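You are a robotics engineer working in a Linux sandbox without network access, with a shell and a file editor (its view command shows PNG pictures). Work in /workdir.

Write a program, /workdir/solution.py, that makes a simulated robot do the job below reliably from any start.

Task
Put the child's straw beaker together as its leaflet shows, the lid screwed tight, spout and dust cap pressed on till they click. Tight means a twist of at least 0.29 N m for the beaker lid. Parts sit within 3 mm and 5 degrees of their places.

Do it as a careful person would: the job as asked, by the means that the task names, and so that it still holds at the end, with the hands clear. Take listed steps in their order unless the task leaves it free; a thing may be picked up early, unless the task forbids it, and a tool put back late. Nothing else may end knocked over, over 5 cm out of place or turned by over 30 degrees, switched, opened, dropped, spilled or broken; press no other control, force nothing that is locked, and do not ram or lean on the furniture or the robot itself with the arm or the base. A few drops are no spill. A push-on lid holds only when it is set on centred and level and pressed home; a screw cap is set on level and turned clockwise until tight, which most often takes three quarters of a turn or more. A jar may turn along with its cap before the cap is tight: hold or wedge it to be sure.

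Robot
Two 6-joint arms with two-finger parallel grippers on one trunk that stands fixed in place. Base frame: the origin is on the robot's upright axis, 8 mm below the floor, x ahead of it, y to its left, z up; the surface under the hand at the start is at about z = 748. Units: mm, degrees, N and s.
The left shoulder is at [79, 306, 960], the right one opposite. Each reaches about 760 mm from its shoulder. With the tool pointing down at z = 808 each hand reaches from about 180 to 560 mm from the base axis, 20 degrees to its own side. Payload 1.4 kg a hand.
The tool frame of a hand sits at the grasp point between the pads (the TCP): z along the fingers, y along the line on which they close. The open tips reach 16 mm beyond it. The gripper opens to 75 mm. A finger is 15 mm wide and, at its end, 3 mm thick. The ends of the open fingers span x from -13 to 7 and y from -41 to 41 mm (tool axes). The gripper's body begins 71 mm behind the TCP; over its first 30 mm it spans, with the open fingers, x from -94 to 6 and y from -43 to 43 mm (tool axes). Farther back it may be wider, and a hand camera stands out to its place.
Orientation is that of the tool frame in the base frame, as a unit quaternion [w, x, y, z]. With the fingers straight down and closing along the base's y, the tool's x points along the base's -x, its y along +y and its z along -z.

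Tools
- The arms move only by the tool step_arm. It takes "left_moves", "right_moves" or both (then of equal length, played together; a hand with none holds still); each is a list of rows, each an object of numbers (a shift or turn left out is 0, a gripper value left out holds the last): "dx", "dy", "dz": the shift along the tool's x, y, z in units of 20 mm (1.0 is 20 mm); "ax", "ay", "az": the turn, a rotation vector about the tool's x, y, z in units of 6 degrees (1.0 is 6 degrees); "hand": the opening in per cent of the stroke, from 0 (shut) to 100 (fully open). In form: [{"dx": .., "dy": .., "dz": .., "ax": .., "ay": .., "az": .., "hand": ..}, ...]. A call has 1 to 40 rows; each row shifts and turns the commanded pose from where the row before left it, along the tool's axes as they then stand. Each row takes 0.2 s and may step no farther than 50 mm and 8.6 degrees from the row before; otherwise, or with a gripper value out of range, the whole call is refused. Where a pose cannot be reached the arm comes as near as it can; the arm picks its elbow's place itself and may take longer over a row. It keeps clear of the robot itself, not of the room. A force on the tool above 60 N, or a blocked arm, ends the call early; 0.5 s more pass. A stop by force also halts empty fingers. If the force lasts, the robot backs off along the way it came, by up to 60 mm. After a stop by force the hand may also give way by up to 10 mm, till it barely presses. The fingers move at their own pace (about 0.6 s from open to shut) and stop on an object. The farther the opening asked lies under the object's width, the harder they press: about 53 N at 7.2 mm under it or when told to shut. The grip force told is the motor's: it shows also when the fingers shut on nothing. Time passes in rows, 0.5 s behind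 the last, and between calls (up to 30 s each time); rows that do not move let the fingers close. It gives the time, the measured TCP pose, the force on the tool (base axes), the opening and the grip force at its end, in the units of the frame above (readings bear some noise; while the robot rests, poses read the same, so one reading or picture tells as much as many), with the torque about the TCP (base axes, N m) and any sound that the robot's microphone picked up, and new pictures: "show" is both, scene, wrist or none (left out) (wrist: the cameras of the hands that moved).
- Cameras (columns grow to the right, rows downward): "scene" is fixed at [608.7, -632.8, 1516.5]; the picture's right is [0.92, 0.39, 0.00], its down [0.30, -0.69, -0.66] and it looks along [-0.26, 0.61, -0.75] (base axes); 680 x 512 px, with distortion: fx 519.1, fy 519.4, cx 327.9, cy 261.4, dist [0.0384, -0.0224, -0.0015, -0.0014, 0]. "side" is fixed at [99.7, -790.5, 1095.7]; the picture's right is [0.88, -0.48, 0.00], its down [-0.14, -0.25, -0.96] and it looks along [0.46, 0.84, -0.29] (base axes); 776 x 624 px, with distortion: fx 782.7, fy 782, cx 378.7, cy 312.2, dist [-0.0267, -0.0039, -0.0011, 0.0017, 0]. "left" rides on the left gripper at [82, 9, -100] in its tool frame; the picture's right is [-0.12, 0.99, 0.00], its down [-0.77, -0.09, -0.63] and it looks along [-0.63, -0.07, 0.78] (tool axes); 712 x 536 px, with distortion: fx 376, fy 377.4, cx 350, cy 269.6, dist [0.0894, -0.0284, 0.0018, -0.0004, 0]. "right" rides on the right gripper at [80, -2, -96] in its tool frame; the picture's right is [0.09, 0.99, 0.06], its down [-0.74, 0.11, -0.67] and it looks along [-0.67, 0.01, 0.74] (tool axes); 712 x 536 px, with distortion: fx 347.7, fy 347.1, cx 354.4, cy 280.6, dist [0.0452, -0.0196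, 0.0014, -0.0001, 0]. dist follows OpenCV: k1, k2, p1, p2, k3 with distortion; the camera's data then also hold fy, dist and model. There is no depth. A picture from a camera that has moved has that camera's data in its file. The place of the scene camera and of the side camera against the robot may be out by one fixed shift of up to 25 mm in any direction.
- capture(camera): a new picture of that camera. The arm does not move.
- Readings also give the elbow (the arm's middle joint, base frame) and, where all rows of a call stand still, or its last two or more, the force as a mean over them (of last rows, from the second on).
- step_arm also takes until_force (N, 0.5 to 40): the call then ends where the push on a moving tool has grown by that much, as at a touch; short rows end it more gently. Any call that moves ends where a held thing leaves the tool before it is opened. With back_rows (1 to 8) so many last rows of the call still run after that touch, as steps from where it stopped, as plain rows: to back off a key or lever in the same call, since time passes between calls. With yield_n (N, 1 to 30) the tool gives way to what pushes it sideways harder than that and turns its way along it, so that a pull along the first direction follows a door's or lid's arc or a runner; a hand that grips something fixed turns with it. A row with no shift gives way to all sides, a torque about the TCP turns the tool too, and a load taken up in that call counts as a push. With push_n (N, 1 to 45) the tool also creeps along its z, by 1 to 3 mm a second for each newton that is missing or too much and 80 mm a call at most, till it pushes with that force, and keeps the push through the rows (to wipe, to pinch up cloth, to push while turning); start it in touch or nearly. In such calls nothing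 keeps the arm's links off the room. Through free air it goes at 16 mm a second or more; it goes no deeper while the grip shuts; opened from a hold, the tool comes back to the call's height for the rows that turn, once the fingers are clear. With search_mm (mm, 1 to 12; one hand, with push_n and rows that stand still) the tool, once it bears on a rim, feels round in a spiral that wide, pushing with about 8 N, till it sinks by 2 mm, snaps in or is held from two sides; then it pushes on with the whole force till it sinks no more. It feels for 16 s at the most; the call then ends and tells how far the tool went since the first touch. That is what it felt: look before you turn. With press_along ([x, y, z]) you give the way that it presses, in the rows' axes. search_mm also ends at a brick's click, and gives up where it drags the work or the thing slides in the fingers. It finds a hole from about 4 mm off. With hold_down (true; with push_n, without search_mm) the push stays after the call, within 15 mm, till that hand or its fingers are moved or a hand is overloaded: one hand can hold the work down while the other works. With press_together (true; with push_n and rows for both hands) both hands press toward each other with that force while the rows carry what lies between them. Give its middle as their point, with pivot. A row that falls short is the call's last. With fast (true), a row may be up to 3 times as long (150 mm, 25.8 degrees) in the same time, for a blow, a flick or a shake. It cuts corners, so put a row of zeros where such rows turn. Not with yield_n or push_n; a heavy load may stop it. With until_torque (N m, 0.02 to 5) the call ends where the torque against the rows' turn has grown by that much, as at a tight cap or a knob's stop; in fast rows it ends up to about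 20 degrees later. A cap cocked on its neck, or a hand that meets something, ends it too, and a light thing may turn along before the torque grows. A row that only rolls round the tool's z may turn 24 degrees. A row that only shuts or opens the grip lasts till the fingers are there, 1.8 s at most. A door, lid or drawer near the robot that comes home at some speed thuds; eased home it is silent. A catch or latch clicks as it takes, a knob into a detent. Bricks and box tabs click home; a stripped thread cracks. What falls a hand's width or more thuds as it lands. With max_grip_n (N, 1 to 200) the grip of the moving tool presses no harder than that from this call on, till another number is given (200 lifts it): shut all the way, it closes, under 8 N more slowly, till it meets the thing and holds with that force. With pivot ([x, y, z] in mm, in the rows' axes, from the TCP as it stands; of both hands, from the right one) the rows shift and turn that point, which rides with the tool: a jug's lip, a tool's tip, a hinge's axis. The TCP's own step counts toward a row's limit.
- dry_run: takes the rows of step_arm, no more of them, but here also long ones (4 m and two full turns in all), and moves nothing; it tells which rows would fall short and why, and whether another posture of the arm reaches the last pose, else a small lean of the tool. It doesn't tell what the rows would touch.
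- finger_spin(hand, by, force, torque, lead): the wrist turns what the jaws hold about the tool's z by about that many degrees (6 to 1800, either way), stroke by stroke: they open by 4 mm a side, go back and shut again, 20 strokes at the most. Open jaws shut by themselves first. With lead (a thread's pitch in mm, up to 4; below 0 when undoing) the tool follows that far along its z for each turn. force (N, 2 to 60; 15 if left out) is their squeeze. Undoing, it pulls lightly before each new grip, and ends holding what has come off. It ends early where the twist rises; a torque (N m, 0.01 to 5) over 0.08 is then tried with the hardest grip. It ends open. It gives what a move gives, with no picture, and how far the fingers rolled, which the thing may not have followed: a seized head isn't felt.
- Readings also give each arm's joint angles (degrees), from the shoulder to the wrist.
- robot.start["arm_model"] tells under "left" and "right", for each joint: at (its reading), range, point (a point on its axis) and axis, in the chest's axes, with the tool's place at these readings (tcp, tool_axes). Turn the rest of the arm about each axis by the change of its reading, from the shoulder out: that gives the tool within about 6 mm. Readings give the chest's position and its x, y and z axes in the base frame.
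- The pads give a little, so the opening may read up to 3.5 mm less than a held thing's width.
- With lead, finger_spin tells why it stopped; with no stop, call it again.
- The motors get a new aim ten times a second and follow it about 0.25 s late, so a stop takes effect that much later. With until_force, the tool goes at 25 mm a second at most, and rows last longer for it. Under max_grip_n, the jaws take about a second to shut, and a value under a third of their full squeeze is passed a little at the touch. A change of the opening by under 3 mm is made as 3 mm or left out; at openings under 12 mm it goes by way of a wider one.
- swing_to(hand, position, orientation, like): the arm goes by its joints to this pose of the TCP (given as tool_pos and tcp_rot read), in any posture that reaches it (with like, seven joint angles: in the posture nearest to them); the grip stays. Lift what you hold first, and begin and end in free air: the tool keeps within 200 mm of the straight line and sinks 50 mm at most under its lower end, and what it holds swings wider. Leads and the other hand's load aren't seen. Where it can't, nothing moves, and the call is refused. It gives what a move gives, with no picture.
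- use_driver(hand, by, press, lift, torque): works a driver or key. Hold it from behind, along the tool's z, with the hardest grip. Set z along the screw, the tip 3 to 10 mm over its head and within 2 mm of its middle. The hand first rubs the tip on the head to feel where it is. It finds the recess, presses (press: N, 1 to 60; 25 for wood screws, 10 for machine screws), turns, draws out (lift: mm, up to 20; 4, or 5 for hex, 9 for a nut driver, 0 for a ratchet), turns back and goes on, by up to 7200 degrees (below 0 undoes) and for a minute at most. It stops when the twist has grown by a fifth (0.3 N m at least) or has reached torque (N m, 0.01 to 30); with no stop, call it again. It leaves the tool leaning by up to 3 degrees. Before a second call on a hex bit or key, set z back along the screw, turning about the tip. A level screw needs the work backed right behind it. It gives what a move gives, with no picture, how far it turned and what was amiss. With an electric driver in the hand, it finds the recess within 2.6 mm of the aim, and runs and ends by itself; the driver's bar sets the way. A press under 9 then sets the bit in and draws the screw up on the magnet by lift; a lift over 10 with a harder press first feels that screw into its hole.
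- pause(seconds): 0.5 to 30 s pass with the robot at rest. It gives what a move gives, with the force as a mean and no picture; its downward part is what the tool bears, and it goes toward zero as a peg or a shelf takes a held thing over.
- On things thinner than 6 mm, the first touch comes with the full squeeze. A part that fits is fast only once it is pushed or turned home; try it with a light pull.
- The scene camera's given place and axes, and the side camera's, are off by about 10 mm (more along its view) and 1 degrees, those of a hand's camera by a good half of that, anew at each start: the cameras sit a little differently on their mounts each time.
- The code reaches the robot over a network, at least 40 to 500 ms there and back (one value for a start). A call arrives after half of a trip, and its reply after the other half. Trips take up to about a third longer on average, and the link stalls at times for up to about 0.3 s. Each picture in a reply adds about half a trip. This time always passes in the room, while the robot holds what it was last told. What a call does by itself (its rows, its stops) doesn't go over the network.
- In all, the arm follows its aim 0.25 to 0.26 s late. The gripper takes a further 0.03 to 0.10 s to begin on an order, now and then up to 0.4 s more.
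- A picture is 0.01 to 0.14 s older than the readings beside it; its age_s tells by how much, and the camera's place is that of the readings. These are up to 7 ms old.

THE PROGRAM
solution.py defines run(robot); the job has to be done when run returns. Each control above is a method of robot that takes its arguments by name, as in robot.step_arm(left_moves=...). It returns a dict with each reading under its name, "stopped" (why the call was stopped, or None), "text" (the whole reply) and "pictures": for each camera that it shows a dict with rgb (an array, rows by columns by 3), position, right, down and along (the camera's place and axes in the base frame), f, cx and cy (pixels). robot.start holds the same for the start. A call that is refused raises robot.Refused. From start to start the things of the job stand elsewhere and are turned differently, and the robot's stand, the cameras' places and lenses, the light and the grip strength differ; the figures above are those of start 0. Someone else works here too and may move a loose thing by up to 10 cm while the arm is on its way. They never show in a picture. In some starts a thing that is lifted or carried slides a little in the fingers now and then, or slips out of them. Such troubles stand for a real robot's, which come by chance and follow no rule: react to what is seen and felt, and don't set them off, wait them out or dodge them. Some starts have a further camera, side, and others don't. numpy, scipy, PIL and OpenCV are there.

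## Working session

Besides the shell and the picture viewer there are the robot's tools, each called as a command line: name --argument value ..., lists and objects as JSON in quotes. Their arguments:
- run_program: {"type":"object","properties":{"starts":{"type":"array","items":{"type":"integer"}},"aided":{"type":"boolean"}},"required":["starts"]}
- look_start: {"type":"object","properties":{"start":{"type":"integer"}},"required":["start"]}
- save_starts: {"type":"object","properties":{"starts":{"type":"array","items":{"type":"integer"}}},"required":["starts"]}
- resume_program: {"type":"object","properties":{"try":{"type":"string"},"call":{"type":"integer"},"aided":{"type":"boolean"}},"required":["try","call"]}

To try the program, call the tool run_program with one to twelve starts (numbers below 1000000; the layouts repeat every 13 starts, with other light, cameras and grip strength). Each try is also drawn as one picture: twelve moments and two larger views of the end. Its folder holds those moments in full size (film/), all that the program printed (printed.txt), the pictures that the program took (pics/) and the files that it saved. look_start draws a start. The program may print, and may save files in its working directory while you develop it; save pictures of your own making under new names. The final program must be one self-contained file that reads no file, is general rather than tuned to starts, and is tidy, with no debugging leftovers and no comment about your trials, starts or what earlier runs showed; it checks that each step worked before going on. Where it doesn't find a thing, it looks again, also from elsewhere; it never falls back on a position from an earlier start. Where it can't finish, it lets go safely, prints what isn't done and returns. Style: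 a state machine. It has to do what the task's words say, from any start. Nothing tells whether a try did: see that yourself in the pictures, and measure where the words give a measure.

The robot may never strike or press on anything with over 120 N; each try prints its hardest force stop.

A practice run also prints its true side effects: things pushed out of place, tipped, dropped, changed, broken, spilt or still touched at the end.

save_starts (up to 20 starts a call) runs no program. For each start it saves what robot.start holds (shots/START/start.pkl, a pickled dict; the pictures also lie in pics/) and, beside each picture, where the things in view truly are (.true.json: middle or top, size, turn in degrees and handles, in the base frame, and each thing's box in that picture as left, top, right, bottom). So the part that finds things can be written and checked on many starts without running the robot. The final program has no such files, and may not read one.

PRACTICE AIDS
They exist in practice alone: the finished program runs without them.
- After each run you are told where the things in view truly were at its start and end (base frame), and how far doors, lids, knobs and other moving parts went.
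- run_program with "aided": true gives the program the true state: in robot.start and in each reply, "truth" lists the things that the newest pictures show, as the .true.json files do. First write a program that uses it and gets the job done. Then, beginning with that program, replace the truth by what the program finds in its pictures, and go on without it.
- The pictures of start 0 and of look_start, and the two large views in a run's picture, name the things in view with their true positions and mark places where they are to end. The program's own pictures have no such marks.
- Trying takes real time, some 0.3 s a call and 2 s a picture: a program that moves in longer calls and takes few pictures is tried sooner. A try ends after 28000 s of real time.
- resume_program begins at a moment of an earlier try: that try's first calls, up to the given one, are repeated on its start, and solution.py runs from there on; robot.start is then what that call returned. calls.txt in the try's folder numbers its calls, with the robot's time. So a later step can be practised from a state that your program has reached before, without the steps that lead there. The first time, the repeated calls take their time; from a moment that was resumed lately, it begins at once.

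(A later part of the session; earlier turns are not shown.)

```bash
cd /workdir && wc -l src/*.py && cat src/g_job.py
```

```text
   313 src/a_geometry.py
   392 src/b_shapes.py
   279 src/c_vision.py
   188 src/d_arm.py
   365 src/e_world.py
   255 src/f_planning.py
   629 src/g_job.py
  2421 total
# ------------------------------------------------------------------------------------------------
# The job
# ------------------------------------------------------------------------------------------------

HOVER = 8.0          # how far over its entry a part is lined up
FIRM = 60.0          # N: the hardest grip
PUSHES = (12, 20, 28, 36, 44, 50, 55)  # N: tried in turn on a push fit
TIGHT = 0.55         # N m as read: the 0.29 asked, and ample allowance for the joints' friction
HALF_TURN = np.arange(0, 181, 6) * DEG  # the steps of a stroke of screwing
TWIST = np.arange(0, 97, 6) * DEG       # and of tightening
SETBACKS = 6         # so many are borne for each part
HEADINGS = turn(Z, np.arange(0, 360, 15) * DEG)
FOOT = shift(16 * Z) @ turn(Y, -140 * DEG) @ DOWN @ shift(-PAD)  # the grasp on the beaker's foot
# The left hand's poses for looking over the table: x, y, z, heading, lean, sway and opening.
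LOOKOUTS = ((290, 400, 1000, 0, -10, 0, 75), (270, 230, 1000, 0, -15, 0, 0),
            (330, 150, 1020, -35, 5, 0, 0), (420, 170, 980, -10, 10, 25, 75),
            (450, 300, 1000, 0, 15, 0, 0), (420, 420, 990, -60, 0, -15, 0),
            (380, 200, 1000, 50, 0, 10, 37), (330, 330, 1050, 0, 10, 0, 0))


class Askew(Setback):
    """A part is seen on the beaker, but not in its place."""


class State(enum.Enum):
    SURVEY = enum.auto()    # look over the table and find everything
    CHOOSE = enum.auto()    # take the leaflet's next step and plan for it
    PICK = enum.auto()
    PUT_DOWN = enum.auto()  # put what is held on the table, nearer or another way round
    SET_ON = enum.auto()    # put what is held on the beaker
    INSPECT = enum.auto()   # bring the cameras to a part that is found on the beaker
    CHECK = enum.auto()     # see that the part sits in its place
    REFIT = enum.auto()     # plan to take it again if it doesn't
    SCREW = enum.auto()
    TIGHTEN = enum.auto()
    PRESS = enum.auto()
    RECOVER = enum.auto()   # after a setback: draw back, to look again
    LEAVE = enum.auto()     # let go, clear the hands and tell what isn't done
    END = enum.auto()


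FASTENINGS = {LID: (State.SCREW, State.TIGHTEN), SPOUT: (State.PRESS,), CAP: (State.PRESS,)}


class Job:
    """The state machine. Each state is a method that gives the next state.

    pending lists the states that the part last set on still needs to be fast.
    """

    def __init__(self, robot):
        self.arms = [Arm(robot, name) for name in SIDES]
        self.world = World(robot, self.arms)
        self.body = self.world.body
        self.plan = self.work_spot = None
        self.pending = []
        self.setbacks = Counter()

    @property
    def loose(self):
        """The parts that aren't on the beaker yet, in the leaflet's order."""
        return [part for part in self.world.parts[1:] if part not in self.body.load]

    @property
    def holder(self):
        return next((arm for arm in self.arms if arm.held), None)

    def is_held(self, thing):
        return any(arm.held is thing for arm in self.arms)

    def travel(self, arm, joints):
        for stop in Planner(self.world, arm).route(joints):
            arm.travel(stop)

    def go_home(self, arm):
        if np.abs(arm.home - arm.joints).max() > 8 * DEG:
            self.travel(arm, arm.home)
        if not arm.held and arm.opening < STROKE - 3:
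            arm.open()

    def sight(self, arm, thing, reach=(12, 12, 3)):
        """Makes sure with a hand's camera of where a thing is, and gives the view."""
        view = self.world.view(arm.name)
        if self.world.track(thing, [view], reach) <= FAINT:
            raise Setback(f"the {thing.model.name} isn't seen where it should be")
        return view

    def sight_held(self, arm):
        if not self.world.track_held(arm, [self.world.view(arm.name)]):
            raise Setback(f"the {arm.held.model.name} isn't seen in the fingers")

    def approach(self, arm, thing, grasp):
        """Brings the open hand before a grasp on a thing, with the other hand out of the way."""
        self.go_home(self.world.partner(arm))
        arm.open()
        self.travel(arm, arm.calibration.joints(thing.pose @ grasp @ BACK))
        self.sight(arm, thing)

    # SURVEY ---------------------------------------------------------------------------------------

    def survey(self):
        world, views = self.world, []
        if not world.boards:
            for arm in self.arms:
                world.find_bracket(arm)
                arm.travel(arm.home)
        for arm in self.arms:
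            views += [world.view(arm.name)] if arm.held else self.look_around(arm)
        views += world.fixed_views()
        if world.boards:
            world.register(views)
        elif not world.calibrate(views):
            raise Setback("the boards aren't seen")
        things = [thing for thing in [self.body] + self.loose if not self.is_held(thing)]
        if self.body in world.find_all(things, views):
            raise Setback("the beaker isn't found")
        if self.body in things:
            self.take_stock(views)
        return State.CHOOSE

    def look_around(self, arm):
        """Views from high over the table; after each setback they are taken from other places."""
        count, views = sum(self.setbacks.values()), []
        aside = circle(5)[count % 5] * 30 * (count > 0)
        for x, y, z, heading, lean, sway, opening in LOOKOUTS:
            tool = (shift(aside + [x, y * arm.side, z]) @ turn(Z, heading * arm.side * DEG)
                    @ turn(Y, -lean * DEG) @ turn(X, -sway * arm.side * DEG) @ DOWN)
            arm.travel(arm.calibration.joints(tool).clip(JOINT_LOW, JOINT_HIGH))
            arm.open(opening)
            views.append(self.world.view(arm.name))
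        arm.travel(arm.home)
        arm.open()
        return views

    def take_stock(self, views):
        """Sees which parts are on the beaker: some may have come off, or the next fallen on."""
        world, load = self.world, self.body.load
        nearest = world.best_views(views, self.body.middle, [])
        while load and world.quality(load[-1], nearest) < GLIMPSE:
            world.find(self.unload(), views)
        for part in self.loose[:1]:
            if part.pose is None and world.find_on_beaker(part, nearest) < FAINT:
                part.pose = None

    def accept(self, part):
        self.body.load.append(part)
        part.carrier = self.body
        part.spread = leeway((1, 1, 0.5 + part.model.proud), (0.7, 0.7, 10))
        self.pending = list(FASTENINGS.get(part.model, ()))

    def unload(self):
        part, self.pending = self.body.load.pop(), []
        part.carrier = None
        return part

    # CHOOSE ---------------------------------------------------------------------------------------

    def choose(self):
        if self.holder:
            return self.carry_on(self.holder)
        if tilt(self.body.pose) > 20 * DEG:
            self.plan = self.plan_siting()
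        elif not self.loose and not self.pending:
            return State.LEAVE
        elif not self.pending and self.world.is_on_beaker(self.loose[0]):
            return State.INSPECT
        elif self.is_astray():
            self.plan = self.plan_siting()
        elif self.pending:
            return self.pending[0]
        elif self.loose[0].pose is None:
            raise Setback(f"the {self.loose[0].model.name} isn't found")
        else:
            self.plan = self.plan_fitting(self.loose[0]) or self.plan_staging(self.loose[0])
        return State.PICK

    def is_astray(self):
        """Whether the beaker stands off the place where it is worked on, and can be taken there."""
        if self.work_spot is None:
            self.work_spot = next(self.handy_spots(self.body, 40))
        distance = norm(self.work_spot - self.body.pose[:3, 3])
        return distance > (60 if self.body.load else 25) and State.SCREW not in self.pending

    def carry_on(self, arm):
        """Plans for a thing as it sits in the fingers, and gives the state that puts it."""
        if arm.held is self.body:
            self.plan = self.plan_siting()
        else:
            self.plan = self.plan_fitting(arm.held)
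            if self.plan:
                return State.SET_ON
            self.plan = self.plan_staging(arm.held)
        if not self.plan:
            raise Setback(f"the {arm.held.model.name} can't be put down as it is held")
        return State.PUT_DOWN

    def handy_spots(self, thing, radius):
        """Free places, the best first: within both arms' reach, and well within one's."""
        spots, room = self.world.free_spots(thing, radius)
        near, far = np.sort([norm((spots - arm.calibration.root[:3, 3])[:, :2], axis=1)
                             for arm in self.arms], 0)
        costs = 3 * np.maximum(near, 420) + far - 3 * np.minimum(room, 110) + 8 * spots[:, 2]
        costs += 30 * (np.maximum(radius + 30 - room, 0) + np.maximum(near - 475, 0))
        for choice in range(5):
            best = spots[costs.argmin()]
            costs[norm(spots - best, axis=1) < 50] = np.inf
            yield best

    def plan_move(self, thing, places, lift=LIFT):
        """The best way for either arm to get a thing to one of the places, or None."""
        world = self.world
        plans = [Planner(world, arm, [thing], world.partner(arm).home).move(thing, places, lift)
                 for arm in ([self.holder] if self.is_held(thing) else self.arms)]
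        return min(filter(None, plans), key=lambda plan: plan.cost, default=None)

    def plan_siting(self):
        """The best way to stand the beaker where it can be worked on, or None."""
        for spot in self.handy_spots(self.body, 40):
            if plan := self.plan_move(self.body, shift(spot) @ HEADINGS):
                self.work_spot = spot
                return plan
        return None

    def plan_fitting(self, part):
        """The best way to set a part on, or None. If it is held low, it is let go higher up."""
        for drop in part.model.drop + np.array([0, 4, 8] if self.is_held(part) else [0]):
            places = part.seat_on(self.body, drop) @ HEADINGS
            lift = self.body.points[:, 2].max() + 20 - places[0, 2, 3]
            if plan := self.plan_move(part, places, lift):
                return replace(plan, drop=drop)
        return None

    def plan_staging(self, part):
        """The best way to put a part down so that it can be fitted from there, or None.

        Failing that, it is put down as nearly upright as can be, and left to settle.
        """
        world, plans = self.world, []
        spot = next(self.handy_spots(part, part.radius + 10)) - Z * world.table.height
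        for lean in part.model.rests:
            spins = HEADINGS[::12] if part.model is RING and lean % 180 else HEADINGS
            for pose in shift(spot) @ world.resting_poses(part, lean)[::3 if lean % 180 else 99]:
                first = None if lean == 0 and part.model is STRAW else self.plan_move(part, pose @ spins)
                second = first and self.plan_fitting(Thing(part.model, part.table, pose))
                if second:
                    plans.append((first.cost + 2 * second.cost, len(plans), first))
            if plans:
                return min(plans)[2]
        for lean, height in itertools.product(range(0, 181, 20), (0, 20)):
            poses = shift(spot + height * Z) @ world.resting_poses(part, lean)[::2]
            if plan := self.plan_move(part, np.vstack(poses[:, None] @ HEADINGS[::2])):
                return plan
        return None

    # PICK and PUT_DOWN ----------------------------------------------------------------------------

    def pick(self):
        if not self.plan:
            raise Setback("the next part can't be reached")
        self.take(self.plan, self.plan.thing.model.squeeze)
        return self.carry_on(self.plan.arm)

    def take(self, plan, squeeze):
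        arm, thing = plan.arm, plan.thing
        self.approach(arm, thing, plan.grasp)
        arm.open(plan.opening)
        arm.reach(thing.pose @ plan.grasp, (1.8, 1.2))
        TRACE("grasp", offset(inv(thing.pose @ plan.grasp) @ arm.tool, np.eye(4)))
        arm.close(squeeze, plan.width)
        arm.hold(thing)
        arm.grip = shift(-Y * (arm.grip @ plan.grasp)[1, 3]) @ arm.grip
        arm.clicked = False
        planner = Planner(self.world, arm)
        if not self.world.is_on_beaker(thing) and (aside := planner.way_aside()).any():
            arm.glide(shift(aside) @ arm.tool)
        arm.glide(shift(planner.way_up()) @ arm.tool)
        self.sight_held(arm)

    def put_down(self):
        plan, arm = self.plan, self.plan.arm
        tool = plan.place @ inv(arm.grip)
        self.go_home(self.world.partner(arm))
        self.travel(arm, arm.calibration.joints(shift(plan.lift * Z) @ tool))
        if self.world.track_held(arm, [self.world.view(arm.name)]):
            tool = arm.aligned(plan.place)
        arm.glide(shift(-2 * Z) @ tool, step=3)
        arm.let_go(plan.opening)
< truncated lines 309-313 >
...------------------------------------

    def watch(self, arm, part, across):
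        """Takes a camera to where it sees a part go on, across the sight that an arm now has."""
        body = self.body
        sight = (across.tool @ across.calibration.mount)[:3, 3] - body.middle
        heights = np.linspace(50, max(130, part.model.entry + 50), 5)
        mouth = place(body.pose, grid(span(25, 25), span(25, 25), heights))
        for stop in Planner(self.world, arm).way_to_lookout(mouth, [part, body] + body.load, sight):
            arm.travel(stop)

    def set_on(self):
        plan, arm, part = self.plan, self.plan.arm, self.plan.thing
        self.travel(arm, arm.calibration.joints(shift(plan.lift * Z) @ plan.place @ inv(arm.grip)))
        self.watch(self.world.partner(arm), part, arm)
        self.measure()
        for attempt in range(8):
            self.hover()
            if self.enter():
                break
            arm.dip(-HOVER)
            self.measure()
        else:
            raise Setback(f"the {part.model.name} doesn't go on")
        self.sink()
        arm.let_go(plan.opening)
        part.clicked = arm.clicked
        return State.CHECK

    def measure(self):
        """Looks at the beaker from two sides; gives where the held part's foot is from its gate."""
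        world, arm, part = self.world, self.plan.arm, self.plan.thing
        watcher = world.partner(arm)
        views = [world.view(arm.name), world.view(watcher.name)]
        if world.track(self.body, views[:1]) <= FAINT:
            self.watch(watcher, part, watcher)
            views.append(world.view(watcher.name))
        for view in views[1:]:
            world.align(view)
        if not world.track_held(arm, views):
            self.sight_held(arm)
        if world.compare(part, views)[1] < FAINT:
            raise Setback("the beaker isn't seen where it should be")
        arm.hold(part)
        relative = inv(world.gate(part)) @ part.pose
        TRACE("relative", relative[:3, 3], relative[:2, 2] / DEG)
        return relative[:3, 3]

    def hover(self):
        """Brings the held part to where a dip takes it through its gate."""
        arm, model = self.plan.arm, self.plan.thing.model
        for correction in range(6):
            tool = arm.aligned(self.world.gate(arm.held))
            joints = arm.calibration.joints(tool, arm.sense)
            joints = joints + SHOULDER * (HOVER + model.taper) / arm.tip(joints)[1][2]
            miss = arm.miss(joints)
            TRACE("miss", miss)
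            if correction and (miss < (model.play, 3.5)).all():
                break
            if norm(miss) > 5:
                arm.glide(arm.calibration.tool(joints))
            arm.settle(joints, (0.7 * model.play, 2.5))
            self.measure()

    def enter(self):
        """Dips the held part; gives whether it has gone through its gate."""
        foot = (inv(self.world.gate(self.plan.thing)) @ self.plan.thing.pose)[:3, 3]
        for attempt in range(2):
            self.plan.arm.dip(foot[2] + 5)
            foot = self.measure()
            if norm(foot[:2]) > 5:
                break
            if foot[2] < -1.6:
                return True
        return False

    def sink(self):
        """Lowers the held part, stage by stage, to where it is let go, or until it binds."""
        arm = self.plan.arm
        goal = arm.aligned(arm.held.seat_on(self.body, self.plan.drop))
        for tool in straight(arm.tool, goal, 25) if arm.tool[2, 3] > goal[2, 3] + 3 else ():
            arm.glide(tool, step=3)
            TRACE("sink", offset(arm.tool, tool), arm.force)
            if arm.tool[2, 3] > tool[2, 3] + 7:
                arm.press(0)
                break

    def inspect(self):
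        for arm in self.arms:
            self.watch(arm, self.loose[0], self.world.partner(arm))
        return State.CHECK

    def check(self):
        world, part = self.world, self.loose[0]
        views = sorted([world.view(arm.name) for arm in self.arms],
                       key=lambda view: norm(view.eye - self.body.middle))
        world.track(self.body, views[:1], (12, 12, 6))
        world.align(views[1])
        world.find_on_beaker(part, views)
        if min(world.compare(part, views)) < FAINT:
            part.pose = None
            raise Setback(f"the {part.model.name} isn't seen on the beaker")
        if not self.is_seated(part, part.model.proud):
            raise Askew(f"the {part.model.name} doesn't sit in its place")
        self.accept(part)
        return State.CHOOSE

    def refit(self):
        self.plan = self.plan_fitting(self.loose[0]) or self.plan_staging(self.loose[0])
        return State.PICK

    def is_seated(self, part, proud=0.0):
        """Whether a part is on the axis, level and as far down as it should be."""
        relative, point = inv(part.seat_on(self.body)) @ part.pose, part.grips[0].height * Z
        error = place(relative, point[None])[0] - point
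        TRACE("seated", error, relative[:2, 2] / DEG)
        return norm(error[:2]) < 2.8 and error[2] < proud + 2.2 and tilt(relative) < 4.5 * DEG

    def is_home(self, arm, part):
        """Looks at the lid as it is screwed on; gives whether it is right down."""
        view = self.sight(arm, self.body)
        fit([view], [self.body] + self.body.load, [self.body, part], self.world.things)
        TRACE("compare", part, [view], [self.world.quality(part, [view])])
        return self.world.quality(part, [view]) > GLIMPSE and self.is_seated(part)

    # SCREW, TIGHTEN and PRESS ---------------------------------------------------------------------

    def over(self, height, width, point=PAD, rolls=(0.0,), leans=span(15, 15) * DEG):
        """The arm and the grasp that best put a point of the tool on the beaker's axis from above.

        The tool may take one of the leans, and has to be able to turn by all the rolls.
        """
        heading, lean = grid(np.arange(0, 360, 5) * DEG, leans).T
        grasps = turn(Z, heading) @ shift(height * Z) @ turn(Y, lean) @ DOWN @ shift(-point)
        tools = self.body.pose @ [*[turn(Z, roll) @ grasps for roll in rolls], grasps @ BACK]
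        options = []
        for arm in self.arms:
            joints = arm.calibration.joints(tools)
            costs = (strain(joints) + np.abs(joints[..., 2] - np.pi / 2)).max(0)
            costs += 12 * slant(grasps) + unsteadiness(arm, tools[len(rolls) // 2], width)
            options.append((costs.min(), arm, grasps[costs.argmin()]))
        cost, arm, grasp = min(options, key=lambda option: option[0])
        if np.isinf(cost):
            raise Setback("the beaker stands too far away")
        return arm, grasp

    def screw(self):
        """Turns the lid down its thread, pressing the beaker on the table so that it stays."""
        body, lid = self.body, self.body.load[-1]
        height, width, *_ = body.grips[0]
        arm, grasp = self.over(height + 2, width, rolls=span(90, 30) * DEG)
        self.approach(arm, body, grasp)
        arm.reach(body.pose @ grasp, (3, 3))
        arm.roll(body.pose @ grasp, Z, HALF_TURN[1:16])
        grasp = turn(Z, np.pi / 2) @ grasp
        tool, strokes_home = body.pose @ grasp, 0
        for stroke in range(9):
            tool = shift((body.pose @ grasp - tool)[:3, 3]) @ tool
            arm.reach(tool, (1.5, 2))
            arm.close(FIRM, width)
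            arm.press(25)
            arm.roll(tool, -Z, HALF_TURN[1:], 25)
            arm.press(0)
            arm.release()
            arm.roll(arm.tool, Z, HALF_TURN[1:])
            strokes_home += self.is_home(arm, lid) and stroke > 0
            if strokes_home == 2:
                break
        else:
            self.unload()
            raise Setback("the lid doesn't go down its thread")
        arm.glide(arm.tool @ BACK)
        self.pending.remove(State.SCREW)
        return State.CHOOSE

    def tighten(self):
        """On the table the beaker turns along, so it is lifted and the other hand holds it."""
        world, body = self.world, self.body
        height, width, *_ = body.grips[0]
        arm, grasp = self.over(height, width)
        helper = world.partner(arm)
        self.take(Move(0.0, arm, body, grasp, width), FIRM)
        posture, foothold = self.meeting(arm, helper)
        self.travel(arm, posture)
        self.sight_held(arm)
        self.travel(helper, helper.calibration.joints(body.pose @ foothold @ BACK))
        self.sight(helper, body, (12, 12, 12))
        helper.reach(body.pose @ foothold, (2, 2))
        helper.close(FIRM, width)
        for stroke in range(8):
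            if self.twist(arm):
                break
            helper.hold(body)
            arm.release()
            arm.roll(arm.tool, body.pose[:3, 2], TWIST[1:])
            arm.close(FIRM, width)
            arm.hold(body)
            helper.held = None
        else:
            raise Setback("the lid doesn't get tight")
        self.pending.remove(State.TIGHTEN)
        arm.press(0)
        helper.let_go()
        self.go_home(helper)
        self.sight_held(arm)
        return State.CHOOSE

    def meeting(self, arm, helper):
        """Where an arm can hold the beaker aslant by its lid while the helper takes its foot.

        Gives the arm's posture, and the helper's grasp.
        """
        world = self.world
        options = grid(span(60, 60) + 420, span(100, 50), world.table.height + span(45, 30) + 125,
                       (span(20, 20) - 90 * helper.side) * DEG, np.array([60, 70, 80]) * DEG)
        beakers = shift(options[:, :3]) @ turn(Z, options[:, 3]) @ turn(Y, options[:, 4])
        beakers = (beakers[:, None] @ HEADINGS)[:, :, None]
        holds = arm.calibration.joints(beakers @ turn(Z, -TWIST[::8]) @ inv(arm.grip))
        helps = helper.calibration.joints(beakers @ FOOT @ [np.eye(4), BACK])
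        costs = [(strain(joints) + 5 * np.abs(joints[..., 3:]).sum(-1)).max(-1)
                 for joints in (holds, helps)]
        first, second = [cost.argmin(1) for cost in costs]
        planners = [Planner(world, a, [self.body], world.partner(a).home)
                    for a in (arm, helper)]

        def surcharge(i):
            rooms = [planners[0].room(joints, STROKE, True) for joints in holds[i, first[i]]]
            rooms += [planners[1].room(joints, STROKE) for joints in helps[i, second[i]]]
            return crowding(min(rooms), 15, 35)

        _, i = cheapest(costs[0].min(1) + costs[1].min(1) + options[:, 2] / 5, surcharge, 400)
        if i is None:
            raise Setback("the hands can't meet")
        return holds[i, first[i], 0], inv(HEADINGS[first[i]]) @ HEADINGS[second[i]] @ FOOT

    @staticmethod
    def twist(arm):
        """Turns the lid by one stroke, a little at a time. Gives whether it has become tight."""
        tool, axis, twists = arm.tool, arm.held.pose[:3, 2], [0.0]
        for angle in TWIST[1:]:
            arm.roll(tool, -axis, [angle - 3 * DEG, angle])
            twists.append(arm.moment @ axis)
            if np.mean(twists[-2:]) > TIGHT:
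                break
        TRACE("twists", np.round(twists, 2).tolist())
        return np.mean(twists[-2:]) > TIGHT

    def press(self):
        """Presses the last part down with the fingertips, harder and harder until it clicks."""
        body, part = self.body, self.body.load[-1]
        button = body.local(part.pose[:3, 3])[2] + part.model.button
        arm, grasp = self.over(button * part.scale + 4, 0, FINGERTIP, leans=span(30, 10) * DEG)
        self.approach(arm, body, grasp)
        arm.reach(body.pose @ grasp, (1, 2))
        arm.close(FIRM)
        arm.clicked = False
        for push in PUSHES:
            arm.press(push)
            TRACE("push", push, arm.force, (inv(part.pose) @ arm.tool)[:3, 3], arm.opening)
            if arm.clicked:
                break
        arm.press(0)
        part.clicked |= arm.clicked
        arm.let_go()
        if not part.clicked:
            self.unload()
            raise Askew(f"the {part.model.name} doesn't click home")
        part.pose = coaxial(part.pose, part.seat_on(body))
        self.pending.remove(State.PRESS)
        return State.CHOOSE

    # RECOVER and LEAVE ----------------------------------------------------------------------------

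    def after_setback(self, state, setback):
        """The state that follows one that has failed."""
        self.setbacks[len(self.body.load)] += 1
        if state is State.LEAVE:
            return State.END
        if max(self.setbacks.values()) > SETBACKS:
            return State.LEAVE
        return State.REFIT if isinstance(setback, Askew) else State.RECOVER

    def recover(self):
        for arm in self.arms:
            arm.press(0)
            if arm.opening < 3:
                arm.held = None
        for arm in sorted(self.arms, key=lambda arm: bool(arm.held)):
            self.draw_back(arm)
        for arm in sorted(self.arms, key=lambda arm: bool(arm.held)):
            self.go_home(arm)
        if self.holder:
            self.world.track_held(self.holder, [self.world.view(self.holder.name)])
        return State.SURVEY

    def draw_back(self, arm):
        """Takes a hand out from among the things, or lifts what it holds clear of the beaker."""
        if not arm.held:
            if Planner.hand_gap(arm.tool, arm.opening, self.world.points) < 20:
                arm.let_go(0)
        elif self.world.is_on_beaker(arm.held):
            rise = self.body.points[:, 2].max() + 20 - arm.held.points[:, 2].min()
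            arm.glide(shift(max(rise, 0) * Z) @ arm.tool)

    def leave(self):
        if self.holder:
            self.recover()
        if self.holder:
            self.lay_down(self.holder)
        self.recover()
        return State.END

    def lay_down(self, arm):
        """Puts what is held on a free place, whichever way up it is."""
        thing = arm.held
        spots = np.array(list(self.handy_spots(thing, thing.radius + 10)))
        foot = np.r_[thing.middle[:2], thing.points[:, 2].min()]
        places = np.vstack(shift(spots)[:, None] @ HEADINGS) @ shift(-foot) @ thing.pose
        self.plan = self.plan_move(thing, places)
        if self.plan:
            with suppress(Setback):
                self.put_down()

    def undone(self):
        words = {State.SCREW: "screwed down", State.TIGHTEN: "tight", State.PRESS: "pressed home"}
        return ([f"the {self.body.load[-1].model.name} isn't {words[state]}" for state in self.pending]
                + [f"the {part.model.name} isn't fitted" for part in self.loose])


def run(robot):
    job, state = Job(robot), State.SURVEY
    while state is not State.END:
        try:
            state = getattr(job, state.name.lower())()
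        except (Setback, robot.Refused) as setback:
            print(f"{state.name}: {setback}")
            state = job.after_setback(state, setback)
    print("Not done: " + "; ".join(job.undone()) if job.undone() else "The beaker is put together.")
```

```bash
cd /workdir && cat src/d_arm.py && cat dev/build.py && cat dev/h.py
```

```text
# ------------------------------------------------------------------------------------------------
# Arms
# ------------------------------------------------------------------------------------------------

STROKE = 75.0
ROW_KEYS, ROW_UNITS = ("dx", "dy", "dz", "ax", "ay", "az"), leeway(20, 6)
SHOULDER, IN_WRIST = np.eye(6)[1], np.arange(6) > 2
FINGERTIP = np.array([1.0, 0.0, 16.0])
PAD = np.array([0.0, 0.0, 8.0])
BACK = shift(-40 * Z)  # from a grasp to where the tool comes from and goes to


class Setback(Exception):
    """A step didn't work out. The job looks again and goes on from what it sees."""


class Arm:
    """One arm: its readings, the aim of its motors, what it holds and the calls that move it.

    home is a posture high up and out of the other arm's way, grip the held thing's pose in the
    tool's frame, and sense the way that each joint last moved.
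    """

    FRICTION = DEG * np.array([.3, .85, .85, .55, .45, .45])
    STIFFNESS = 1000 * np.array([80, 75, 75, 9, 9, 9])  # N mm a radian

    def __init__(self, robot, name):
        self.robot, self.name, self.side = robot, name, SIDES[name]
        bracket = inv(self.read_pose(robot.start)) @ camera_pose(robot.start["pictures"][name])
        self.calibration = Calibration(self.side, bracket)
        self.home = DEG * np.array([22 * self.side, 0, 98, 76, 0, 20 * self.side])
        self.held = self.grip = None
        self.clicked = False
        self.sense = np.zeros(6)
        self.read(robot.start)
        self.aim = self.goal = self.joints
        self.push = 0.0

    def read_pose(self, reply):
        rotation = Rotation.from_quat(np.roll(reply[self.name + "_tcp_rot"], -1))
        return shift(reply[self.name + "_tool_pos"]) @ turn(rotation.as_rotvec())

    def read(self, reply):
        self.joints = solve_joints(inv(self.calibration.root) @ self.read_pose(reply))
        self.opening = reply[self.name + "_width"]
        self.force = np.array(reply.get(self.name + "_mean force", reply[self.name + "_ft_force"]))
        self.moment = np.array(reply[self.name + "_moment"])
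        if self.held:
            self.held.move(self.tool @ self.grip)

    @property
    def tool(self):
        return self.calibration.tool(self.joints, self.sense)

    def hand(self):
        return Thing(hand_model(round(self.opening)), pose=self.tool)

    def play(self, rows, **options):
        """Plays rows until they end or the robot stops them, and gives the last reply."""
        for first in range(0, len(rows), 40):
            reply = self.robot.step_arm(**{self.name + "_moves": rows[first:first + 40]}, **options)
            self.read(reply)
            self.clicked |= any(sound in str(reply.get("heard")) for sound in ("snap", "click"))
            if reply["stopped"] or "out of reach" in reply["text"]:
                self.aim, self.push = self.joints, 0.0
                raise Setback(f"the {self.name} arm stopped: {reply['stopped'] or 'out of reach'}")
        return reply

    def send(self, aims, **options):
        """Takes the motors' aim through these joint angles, a row for each where that can be."""
        aims = np.clip(aims, JOINT_LOW - 2 * DEG, JOINT_HIGH + 2 * DEG)
        poses = chain(np.vstack([self.aim, aims]))[:, 6]
        poses = np.vstack([poses[:1]] + [straight(start, end, 48, 8.4 * DEG)
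                                         for start, end in zip(poses, poses[1:])])
        steps = [offset(step, np.eye(4)) / ROW_UNITS for step in inv(poses[:-1]) @ poses[1:]]
        self.aim = aims[-1]
        return self.play([dict(zip(ROW_KEYS, step.tolist())) for step in steps], **options)

    def wind_up(self, joints, push):
        """How far the motors' aim must lie beyond the joints to push straight down at the TCP.

        The first newtons are lost in the big joints' friction and don't reach the wrist.
        """
        frames, pushes = self.calibration.frames(joints), np.maximum(push - 5 * IN_WRIST, 0)
        return -pushes * joint_slopes(frames, frames[6, :3, 3])[2] / self.STIFFNESS

    def follow(self, path, push=0.0, **options):
        """Follows a path of joint angles, while the push on the work goes over to the one given.

        A joint trails its aim by its friction, so the aim leads. In the end it is taken back,
        or else the next jolt would let the joints creep on.
        """
        aims, lead = [], np.zeros(6)
        steps = np.diff(np.vstack([self.goal if self.push else self.joints, path]), axis=0)
        for joints, step, force in zip(path, steps, np.linspace(self.push, push, len(path) + 1)[1:]):
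            lead = np.clip(lead + 4 * step, -self.FRICTION, self.FRICTION)
            self.sense = np.clip(self.sense + step / (0.15 * DEG), -1, 1)
            aims.append(joints + lead + self.wind_up(joints, force))
        self.goal, self.push = path[-1], push
        return self.send(aims + 3 * aims[-1:] + [aims[-1] - lead], **options)

    def press(self, push):
        """Eases the push over to a new one, with the tool in its place."""
        count = int(abs(push - self.push) / 4) + 1
        return self.follow([self.goal if self.push else self.joints] * count, push)

    def travel(self, joints):
        """Goes through free air, easing in and out. The aim then lies within the friction."""
        count = int(np.abs(joints - self.joints) @ [1, 1, 0.7, 0.5, 0.5, 0.5] / (8 * DEG)) + 3
        shares = (1 - np.cos(np.linspace(0, np.pi, count + 1)[1:])) / 2
        self.follow(self.joints + shares[:, None] * (joints - self.joints))
        self.aim = self.joints + np.clip(self.aim - self.joints, -self.FRICTION, self.FRICTION)

    def glide(self, *tools, step=5.0):
        """Moves the tool straight to each of some poses nearby."""
        path = np.vstack([straight(start, end, step, step * 0.6 * DEG)
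                          for start, end in zip([self.tool, *tools], tools)])
        self.follow(self.calibration.joints(path).clip(JOINT_LOW - DEG, JOINT_HIGH + DEG))

    def aligned(self, pose):
        """The tool's pose that gives the held thing the foot and the axis of this pose."""
        return coaxial(self.tool @ self.grip, pose) @ inv(self.grip)

    def tip(self, joints):
        """Where the held thing's foot, or else the TCP, is; and how the shoulder moves it."""
        frames = self.calibration.frames(joints, self.sense)
        point = (frames[6] @ self.grip if self.held else frames[6])[:3, 3]
        return point, joint_slopes(frames, point)[:3, 1]

    def miss(self, joints):
        """How far the tip is from its place at these joints: beside a dip's way, and in height."""
        goal, way = self.tip(joints)
        error = self.tip(self.joints)[0] - goal
        return np.array([norm(error - way * error[2] / way[2]), abs(error[2])])

    def settle(self, joints, within):
        """Lands on joint angles nearby, with a dying shake that frees the joints from friction."""
        shake = np.outer(np.r_[np.linspace(3, 1, 8) * ([1, -1] * 4), 0],
                         self.FRICTION * [1, 1, -1, 1, 1, 1])
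        self.sense = np.zeros(6)
        for attempt in range(20):
            self.send(joints + shake)
            self.aim = joints + (self.joints - joints) / (2 + attempt / 2)
            if (self.miss(joints) / max(1, attempt / 8) < within).all():
                break

    def reach(self, tool, within):
        """Comes up to a pose along the fingers and lands on it."""
        self.glide(tool @ shift(0.7 * Z * (inv(tool) @ self.tool)[2, 3]), tool)
        if norm(offset(self.tool, tool)[:3]) > 16:
            raise Setback(f"the {self.name} hand has met something")
        if (self.miss(self.calibration.joints(tool, self.sense)) > within).any():
            self.settle(self.calibration.joints(tool), within)

    def dip(self, depth):
        """Lowers the tip by the shoulder alone: the other joints stay stuck, so it can't stray."""
        change = -SHOULDER * depth / self.tip(self.joints)[1][2]
        self.follow(np.linspace(self.joints, self.joints + change, 7)[1:])

    def hold(self, thing):
        self.held, self.grip = thing, inv(self.tool) @ thing.pose

    def release(self, opening=STROKE):
        """Opens by degrees, so that the thing doesn't cling to a finger."""
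        for width in (self.opening + 3, self.opening + 7, max(opening, self.opening + 10)):
            self.open(width)

    def let_go(self, opening=STROKE):
        self.release(opening)
        self.glide(self.tool @ BACK)

    def roll(self, tool, axis, angles, push=0.0):
        """Turns the tool from a pose through these angles, about an axis between its pads."""
        tools = about((tool @ shift(PAD))[:3, 3], turn(axis, angles)) @ tool
        self.follow(self.calibration.joints(tools), push)

    def open(self, opening=STROKE):
        self.held = None
        self.play([{"hand": float(np.clip(100 * opening / STROKE, 0, 100))}])

    def close(self, force, width=None):
        """Shuts the fingers, on something of this width if one is given."""
        self.play([{"hand": 0}, {}, {}], max_grip_n=force)
        TRACE("width", self.opening, width)
        if width and not max(width - 8, 3) < self.opening < width + 3:
            raise Setback(f"the {self.name} fingers stopped at {self.opening} mm, not {width:.0f}")


import glob,sys
s=''.join(open(f).read() for f in sorted(glob.glob('/workdir/src/*.py')))
open('/workdir/dev/sol.py','w').write(s)
if len(sys.argv)>1:
    open('/workdir/solution.py','w').write(s+''.join(open(f).read() for f in sys.argv[1:] if f!='final'))


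# ---- development harness ----
import pickle, os, json, sys, time as _t
np.set_printoptions(precision=1, suppress=True, linewidth=170)
CFG = json.load(open('/workdir/dev/cfg.json'))
class Proxy:
    def __init__(s, robot): s.r = robot; s.start = robot.start; s.Refused = robot.Refused; s.n = 0; s.t = 0; s.log = open('log.pkl', 'wb'); s.keep('start', {}, robot.start)
    def keep(s, k, kw, r):
        q = dict(r); q['pictures'] = {c: {a: b for a, b in p.items() if a != 'rgb'} for c, p in (r.get('pictures') or {}).items()}
        pickle.dump((s.n, k, kw, q), s.log); s.log.flush(); s.last = r
    def __getattr__(s, k):
        if k.startswith('__'): raise AttributeError(k)
        def f(**kw):
            s.n += 1; r = getattr(s.r, k)(**kw); s.t = r.get('time', s.t); s.keep(k, kw, r)
            x = {a: b for a, b in r.items() if not a.startswith(('left_', 'right_', 'chest', 'left joints', 'right joints')) and a not in ('time', 'text', 'pictures', 'truth', 'taken') and b is not None}
            x.pop('stopped', 0)
            if x: print('   !', s.n, str(x)[:260])
            return r
        return f
def _draw(v, things, others, k=2):
    im = cv2.resize(v.rgb[..., ::-1], None, fx=k, fy=k, interpolation=cv2.INTER_CUBIC); U = []
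    for th in things:
        for u in (v.project(v.edges(th, others)[0]) + .5) * k - .5: cv2.circle(im, (int(u[0] * 16), int(u[1] * 16)), 16, (255, 0, 255), -1, cv2.LINE_AA, 4); U.append(u)
    if U:
        lo = np.maximum(np.min(U, 0) - 40 * k, 0).astype(int); hi = (np.max(U, 0) + 40 * k).astype(int); im = im[lo[1]:hi[1], lo[0]:hi[0]]
    return im
NT = [0]
def TRACE(kind, *a):
    if kind == 'found': return print('    found', a[0].model.name, round(a[1], 2), None if a[2] is None else (a[2][:3, 3], round(tilt(a[2]) / DEG)))
    if kind in ('track', 'compare'):
        th, views, merit = a[:3]; NT[0] += 1; w = JOB.world
        for i, v in enumerate(views):
            cv2.imwrite(f't{PX.n:03d}_{kind[0]}{th.model.name.split()[-1][:3]}{i}.jpg', _draw(v, [th] + th.load + ([w.body] + w.body.load) * (kind == 'compare'), w.things))
        if not CFG.get('quiet') or np.min(merit) < .6: print(f'     {PX.n} {kind} {th.model.name}', ' '.join(f'{m:.2f}' for m in np.ravel(merit)), offset(th.pose, a[3]) / leeway(1, 1) if kind == 'track' else '')
    else: print(f'    {PX.n} {kind}', *[x / leeway(1, 1) if isinstance(x, np.ndarray) and x.shape == (6,) else round(x, 2) if isinstance(x, float) else x for x in a])
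class Pk(pickle.Pickler):
    def persistent_id(s, o):
        if isinstance(o, Proxy): return 'PX'
        if isinstance(o, (Model, type)):
            for k, v in globals().items():
                if v is o: return k
class Un(pickle.Unpickler):
    def persistent_load(s, k): return globals()[k]
def tru(*names):
    r = PX.capture(camera='scene'); T = {t['name']: t for t in r.get('truth', [])}
    return '; '.join(f"{k.split()[-1]} {t['centre']} {t['yaw']} {t['tilt']}" + ''.join(f' {a}={b}' for a, b in t.items() if a not in ('name', 'centre', 'yaw', 'tilt', 'size', 'box', 'foot_top_z')) for n in names for k, t in T.items() if k.endswith(n))
def begin(robot):
    global PX, JOB
    PX = Proxy(robot)
    if CFG.get('from'):
        JOB, name, PX.n = Un(open(CFG['from'], 'rb')).load()
        for t in JOB.world.parts: t.__dict__.setdefault('clicked', False)
        PX.n = CFG.get('n', PX.n); return State[CFG.get('state', name)]
    JOB = Job(PX); return State.SURVEY
def note(state):
    with open(f'ck{PX.n:03d}_{state.name}.pk', 'wb') as f: Pk(f).dump((JOB, state.name, PX.n))
    p = JOB.plan
    print(f'== {PX.n} t={PX.t:.0f} cpu={_t.process_time():.0f} {state.name}', *((p.thing.model.name, p.arm.name, f'cost {p.cost:.0f} pitch {tilt(p.grasp @ DOWN) / DEG:.0f} open {p.opening:.0f}', (p.arm.calibration.joints(p.thing.pose @ p.grasp) / DEG).round()) if state is State.PICK and p else ()))
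def run(robot):
    state = begin(robot)
    if CFG.get('exp'): return exec(open(CFG['exp']).read(), globals())
    loop(state)
def loop(state):
    for i in range(CFG.get('states', 999)):
        note(state)
        if state is State.END: break
        if len(JOB.body.load) >= CFG.get('load', 99): break
        try: state = getattr(JOB, state.name.lower())()
        except (Setback, PX.Refused) as e:
            say(f'SETBACK {PX.n} {state.name} ({len(JOB.body.load)}): {e}'[:200]); state = JOB.after_setback(state, e)
            if sum(JOB.setbacks.values()) > CFG.get('setbacks', 99): break
    else: note(state)
    say('END', PX.n, f'cpu={_t.process_time():.0f}', JOB.undone()[:1])
import builtins
def print(*a, **k):
    with open('trace.txt', 'a') as f: builtins.print(*a, file=f)
def say(*a): print(*a); builtins.print(*a)
```

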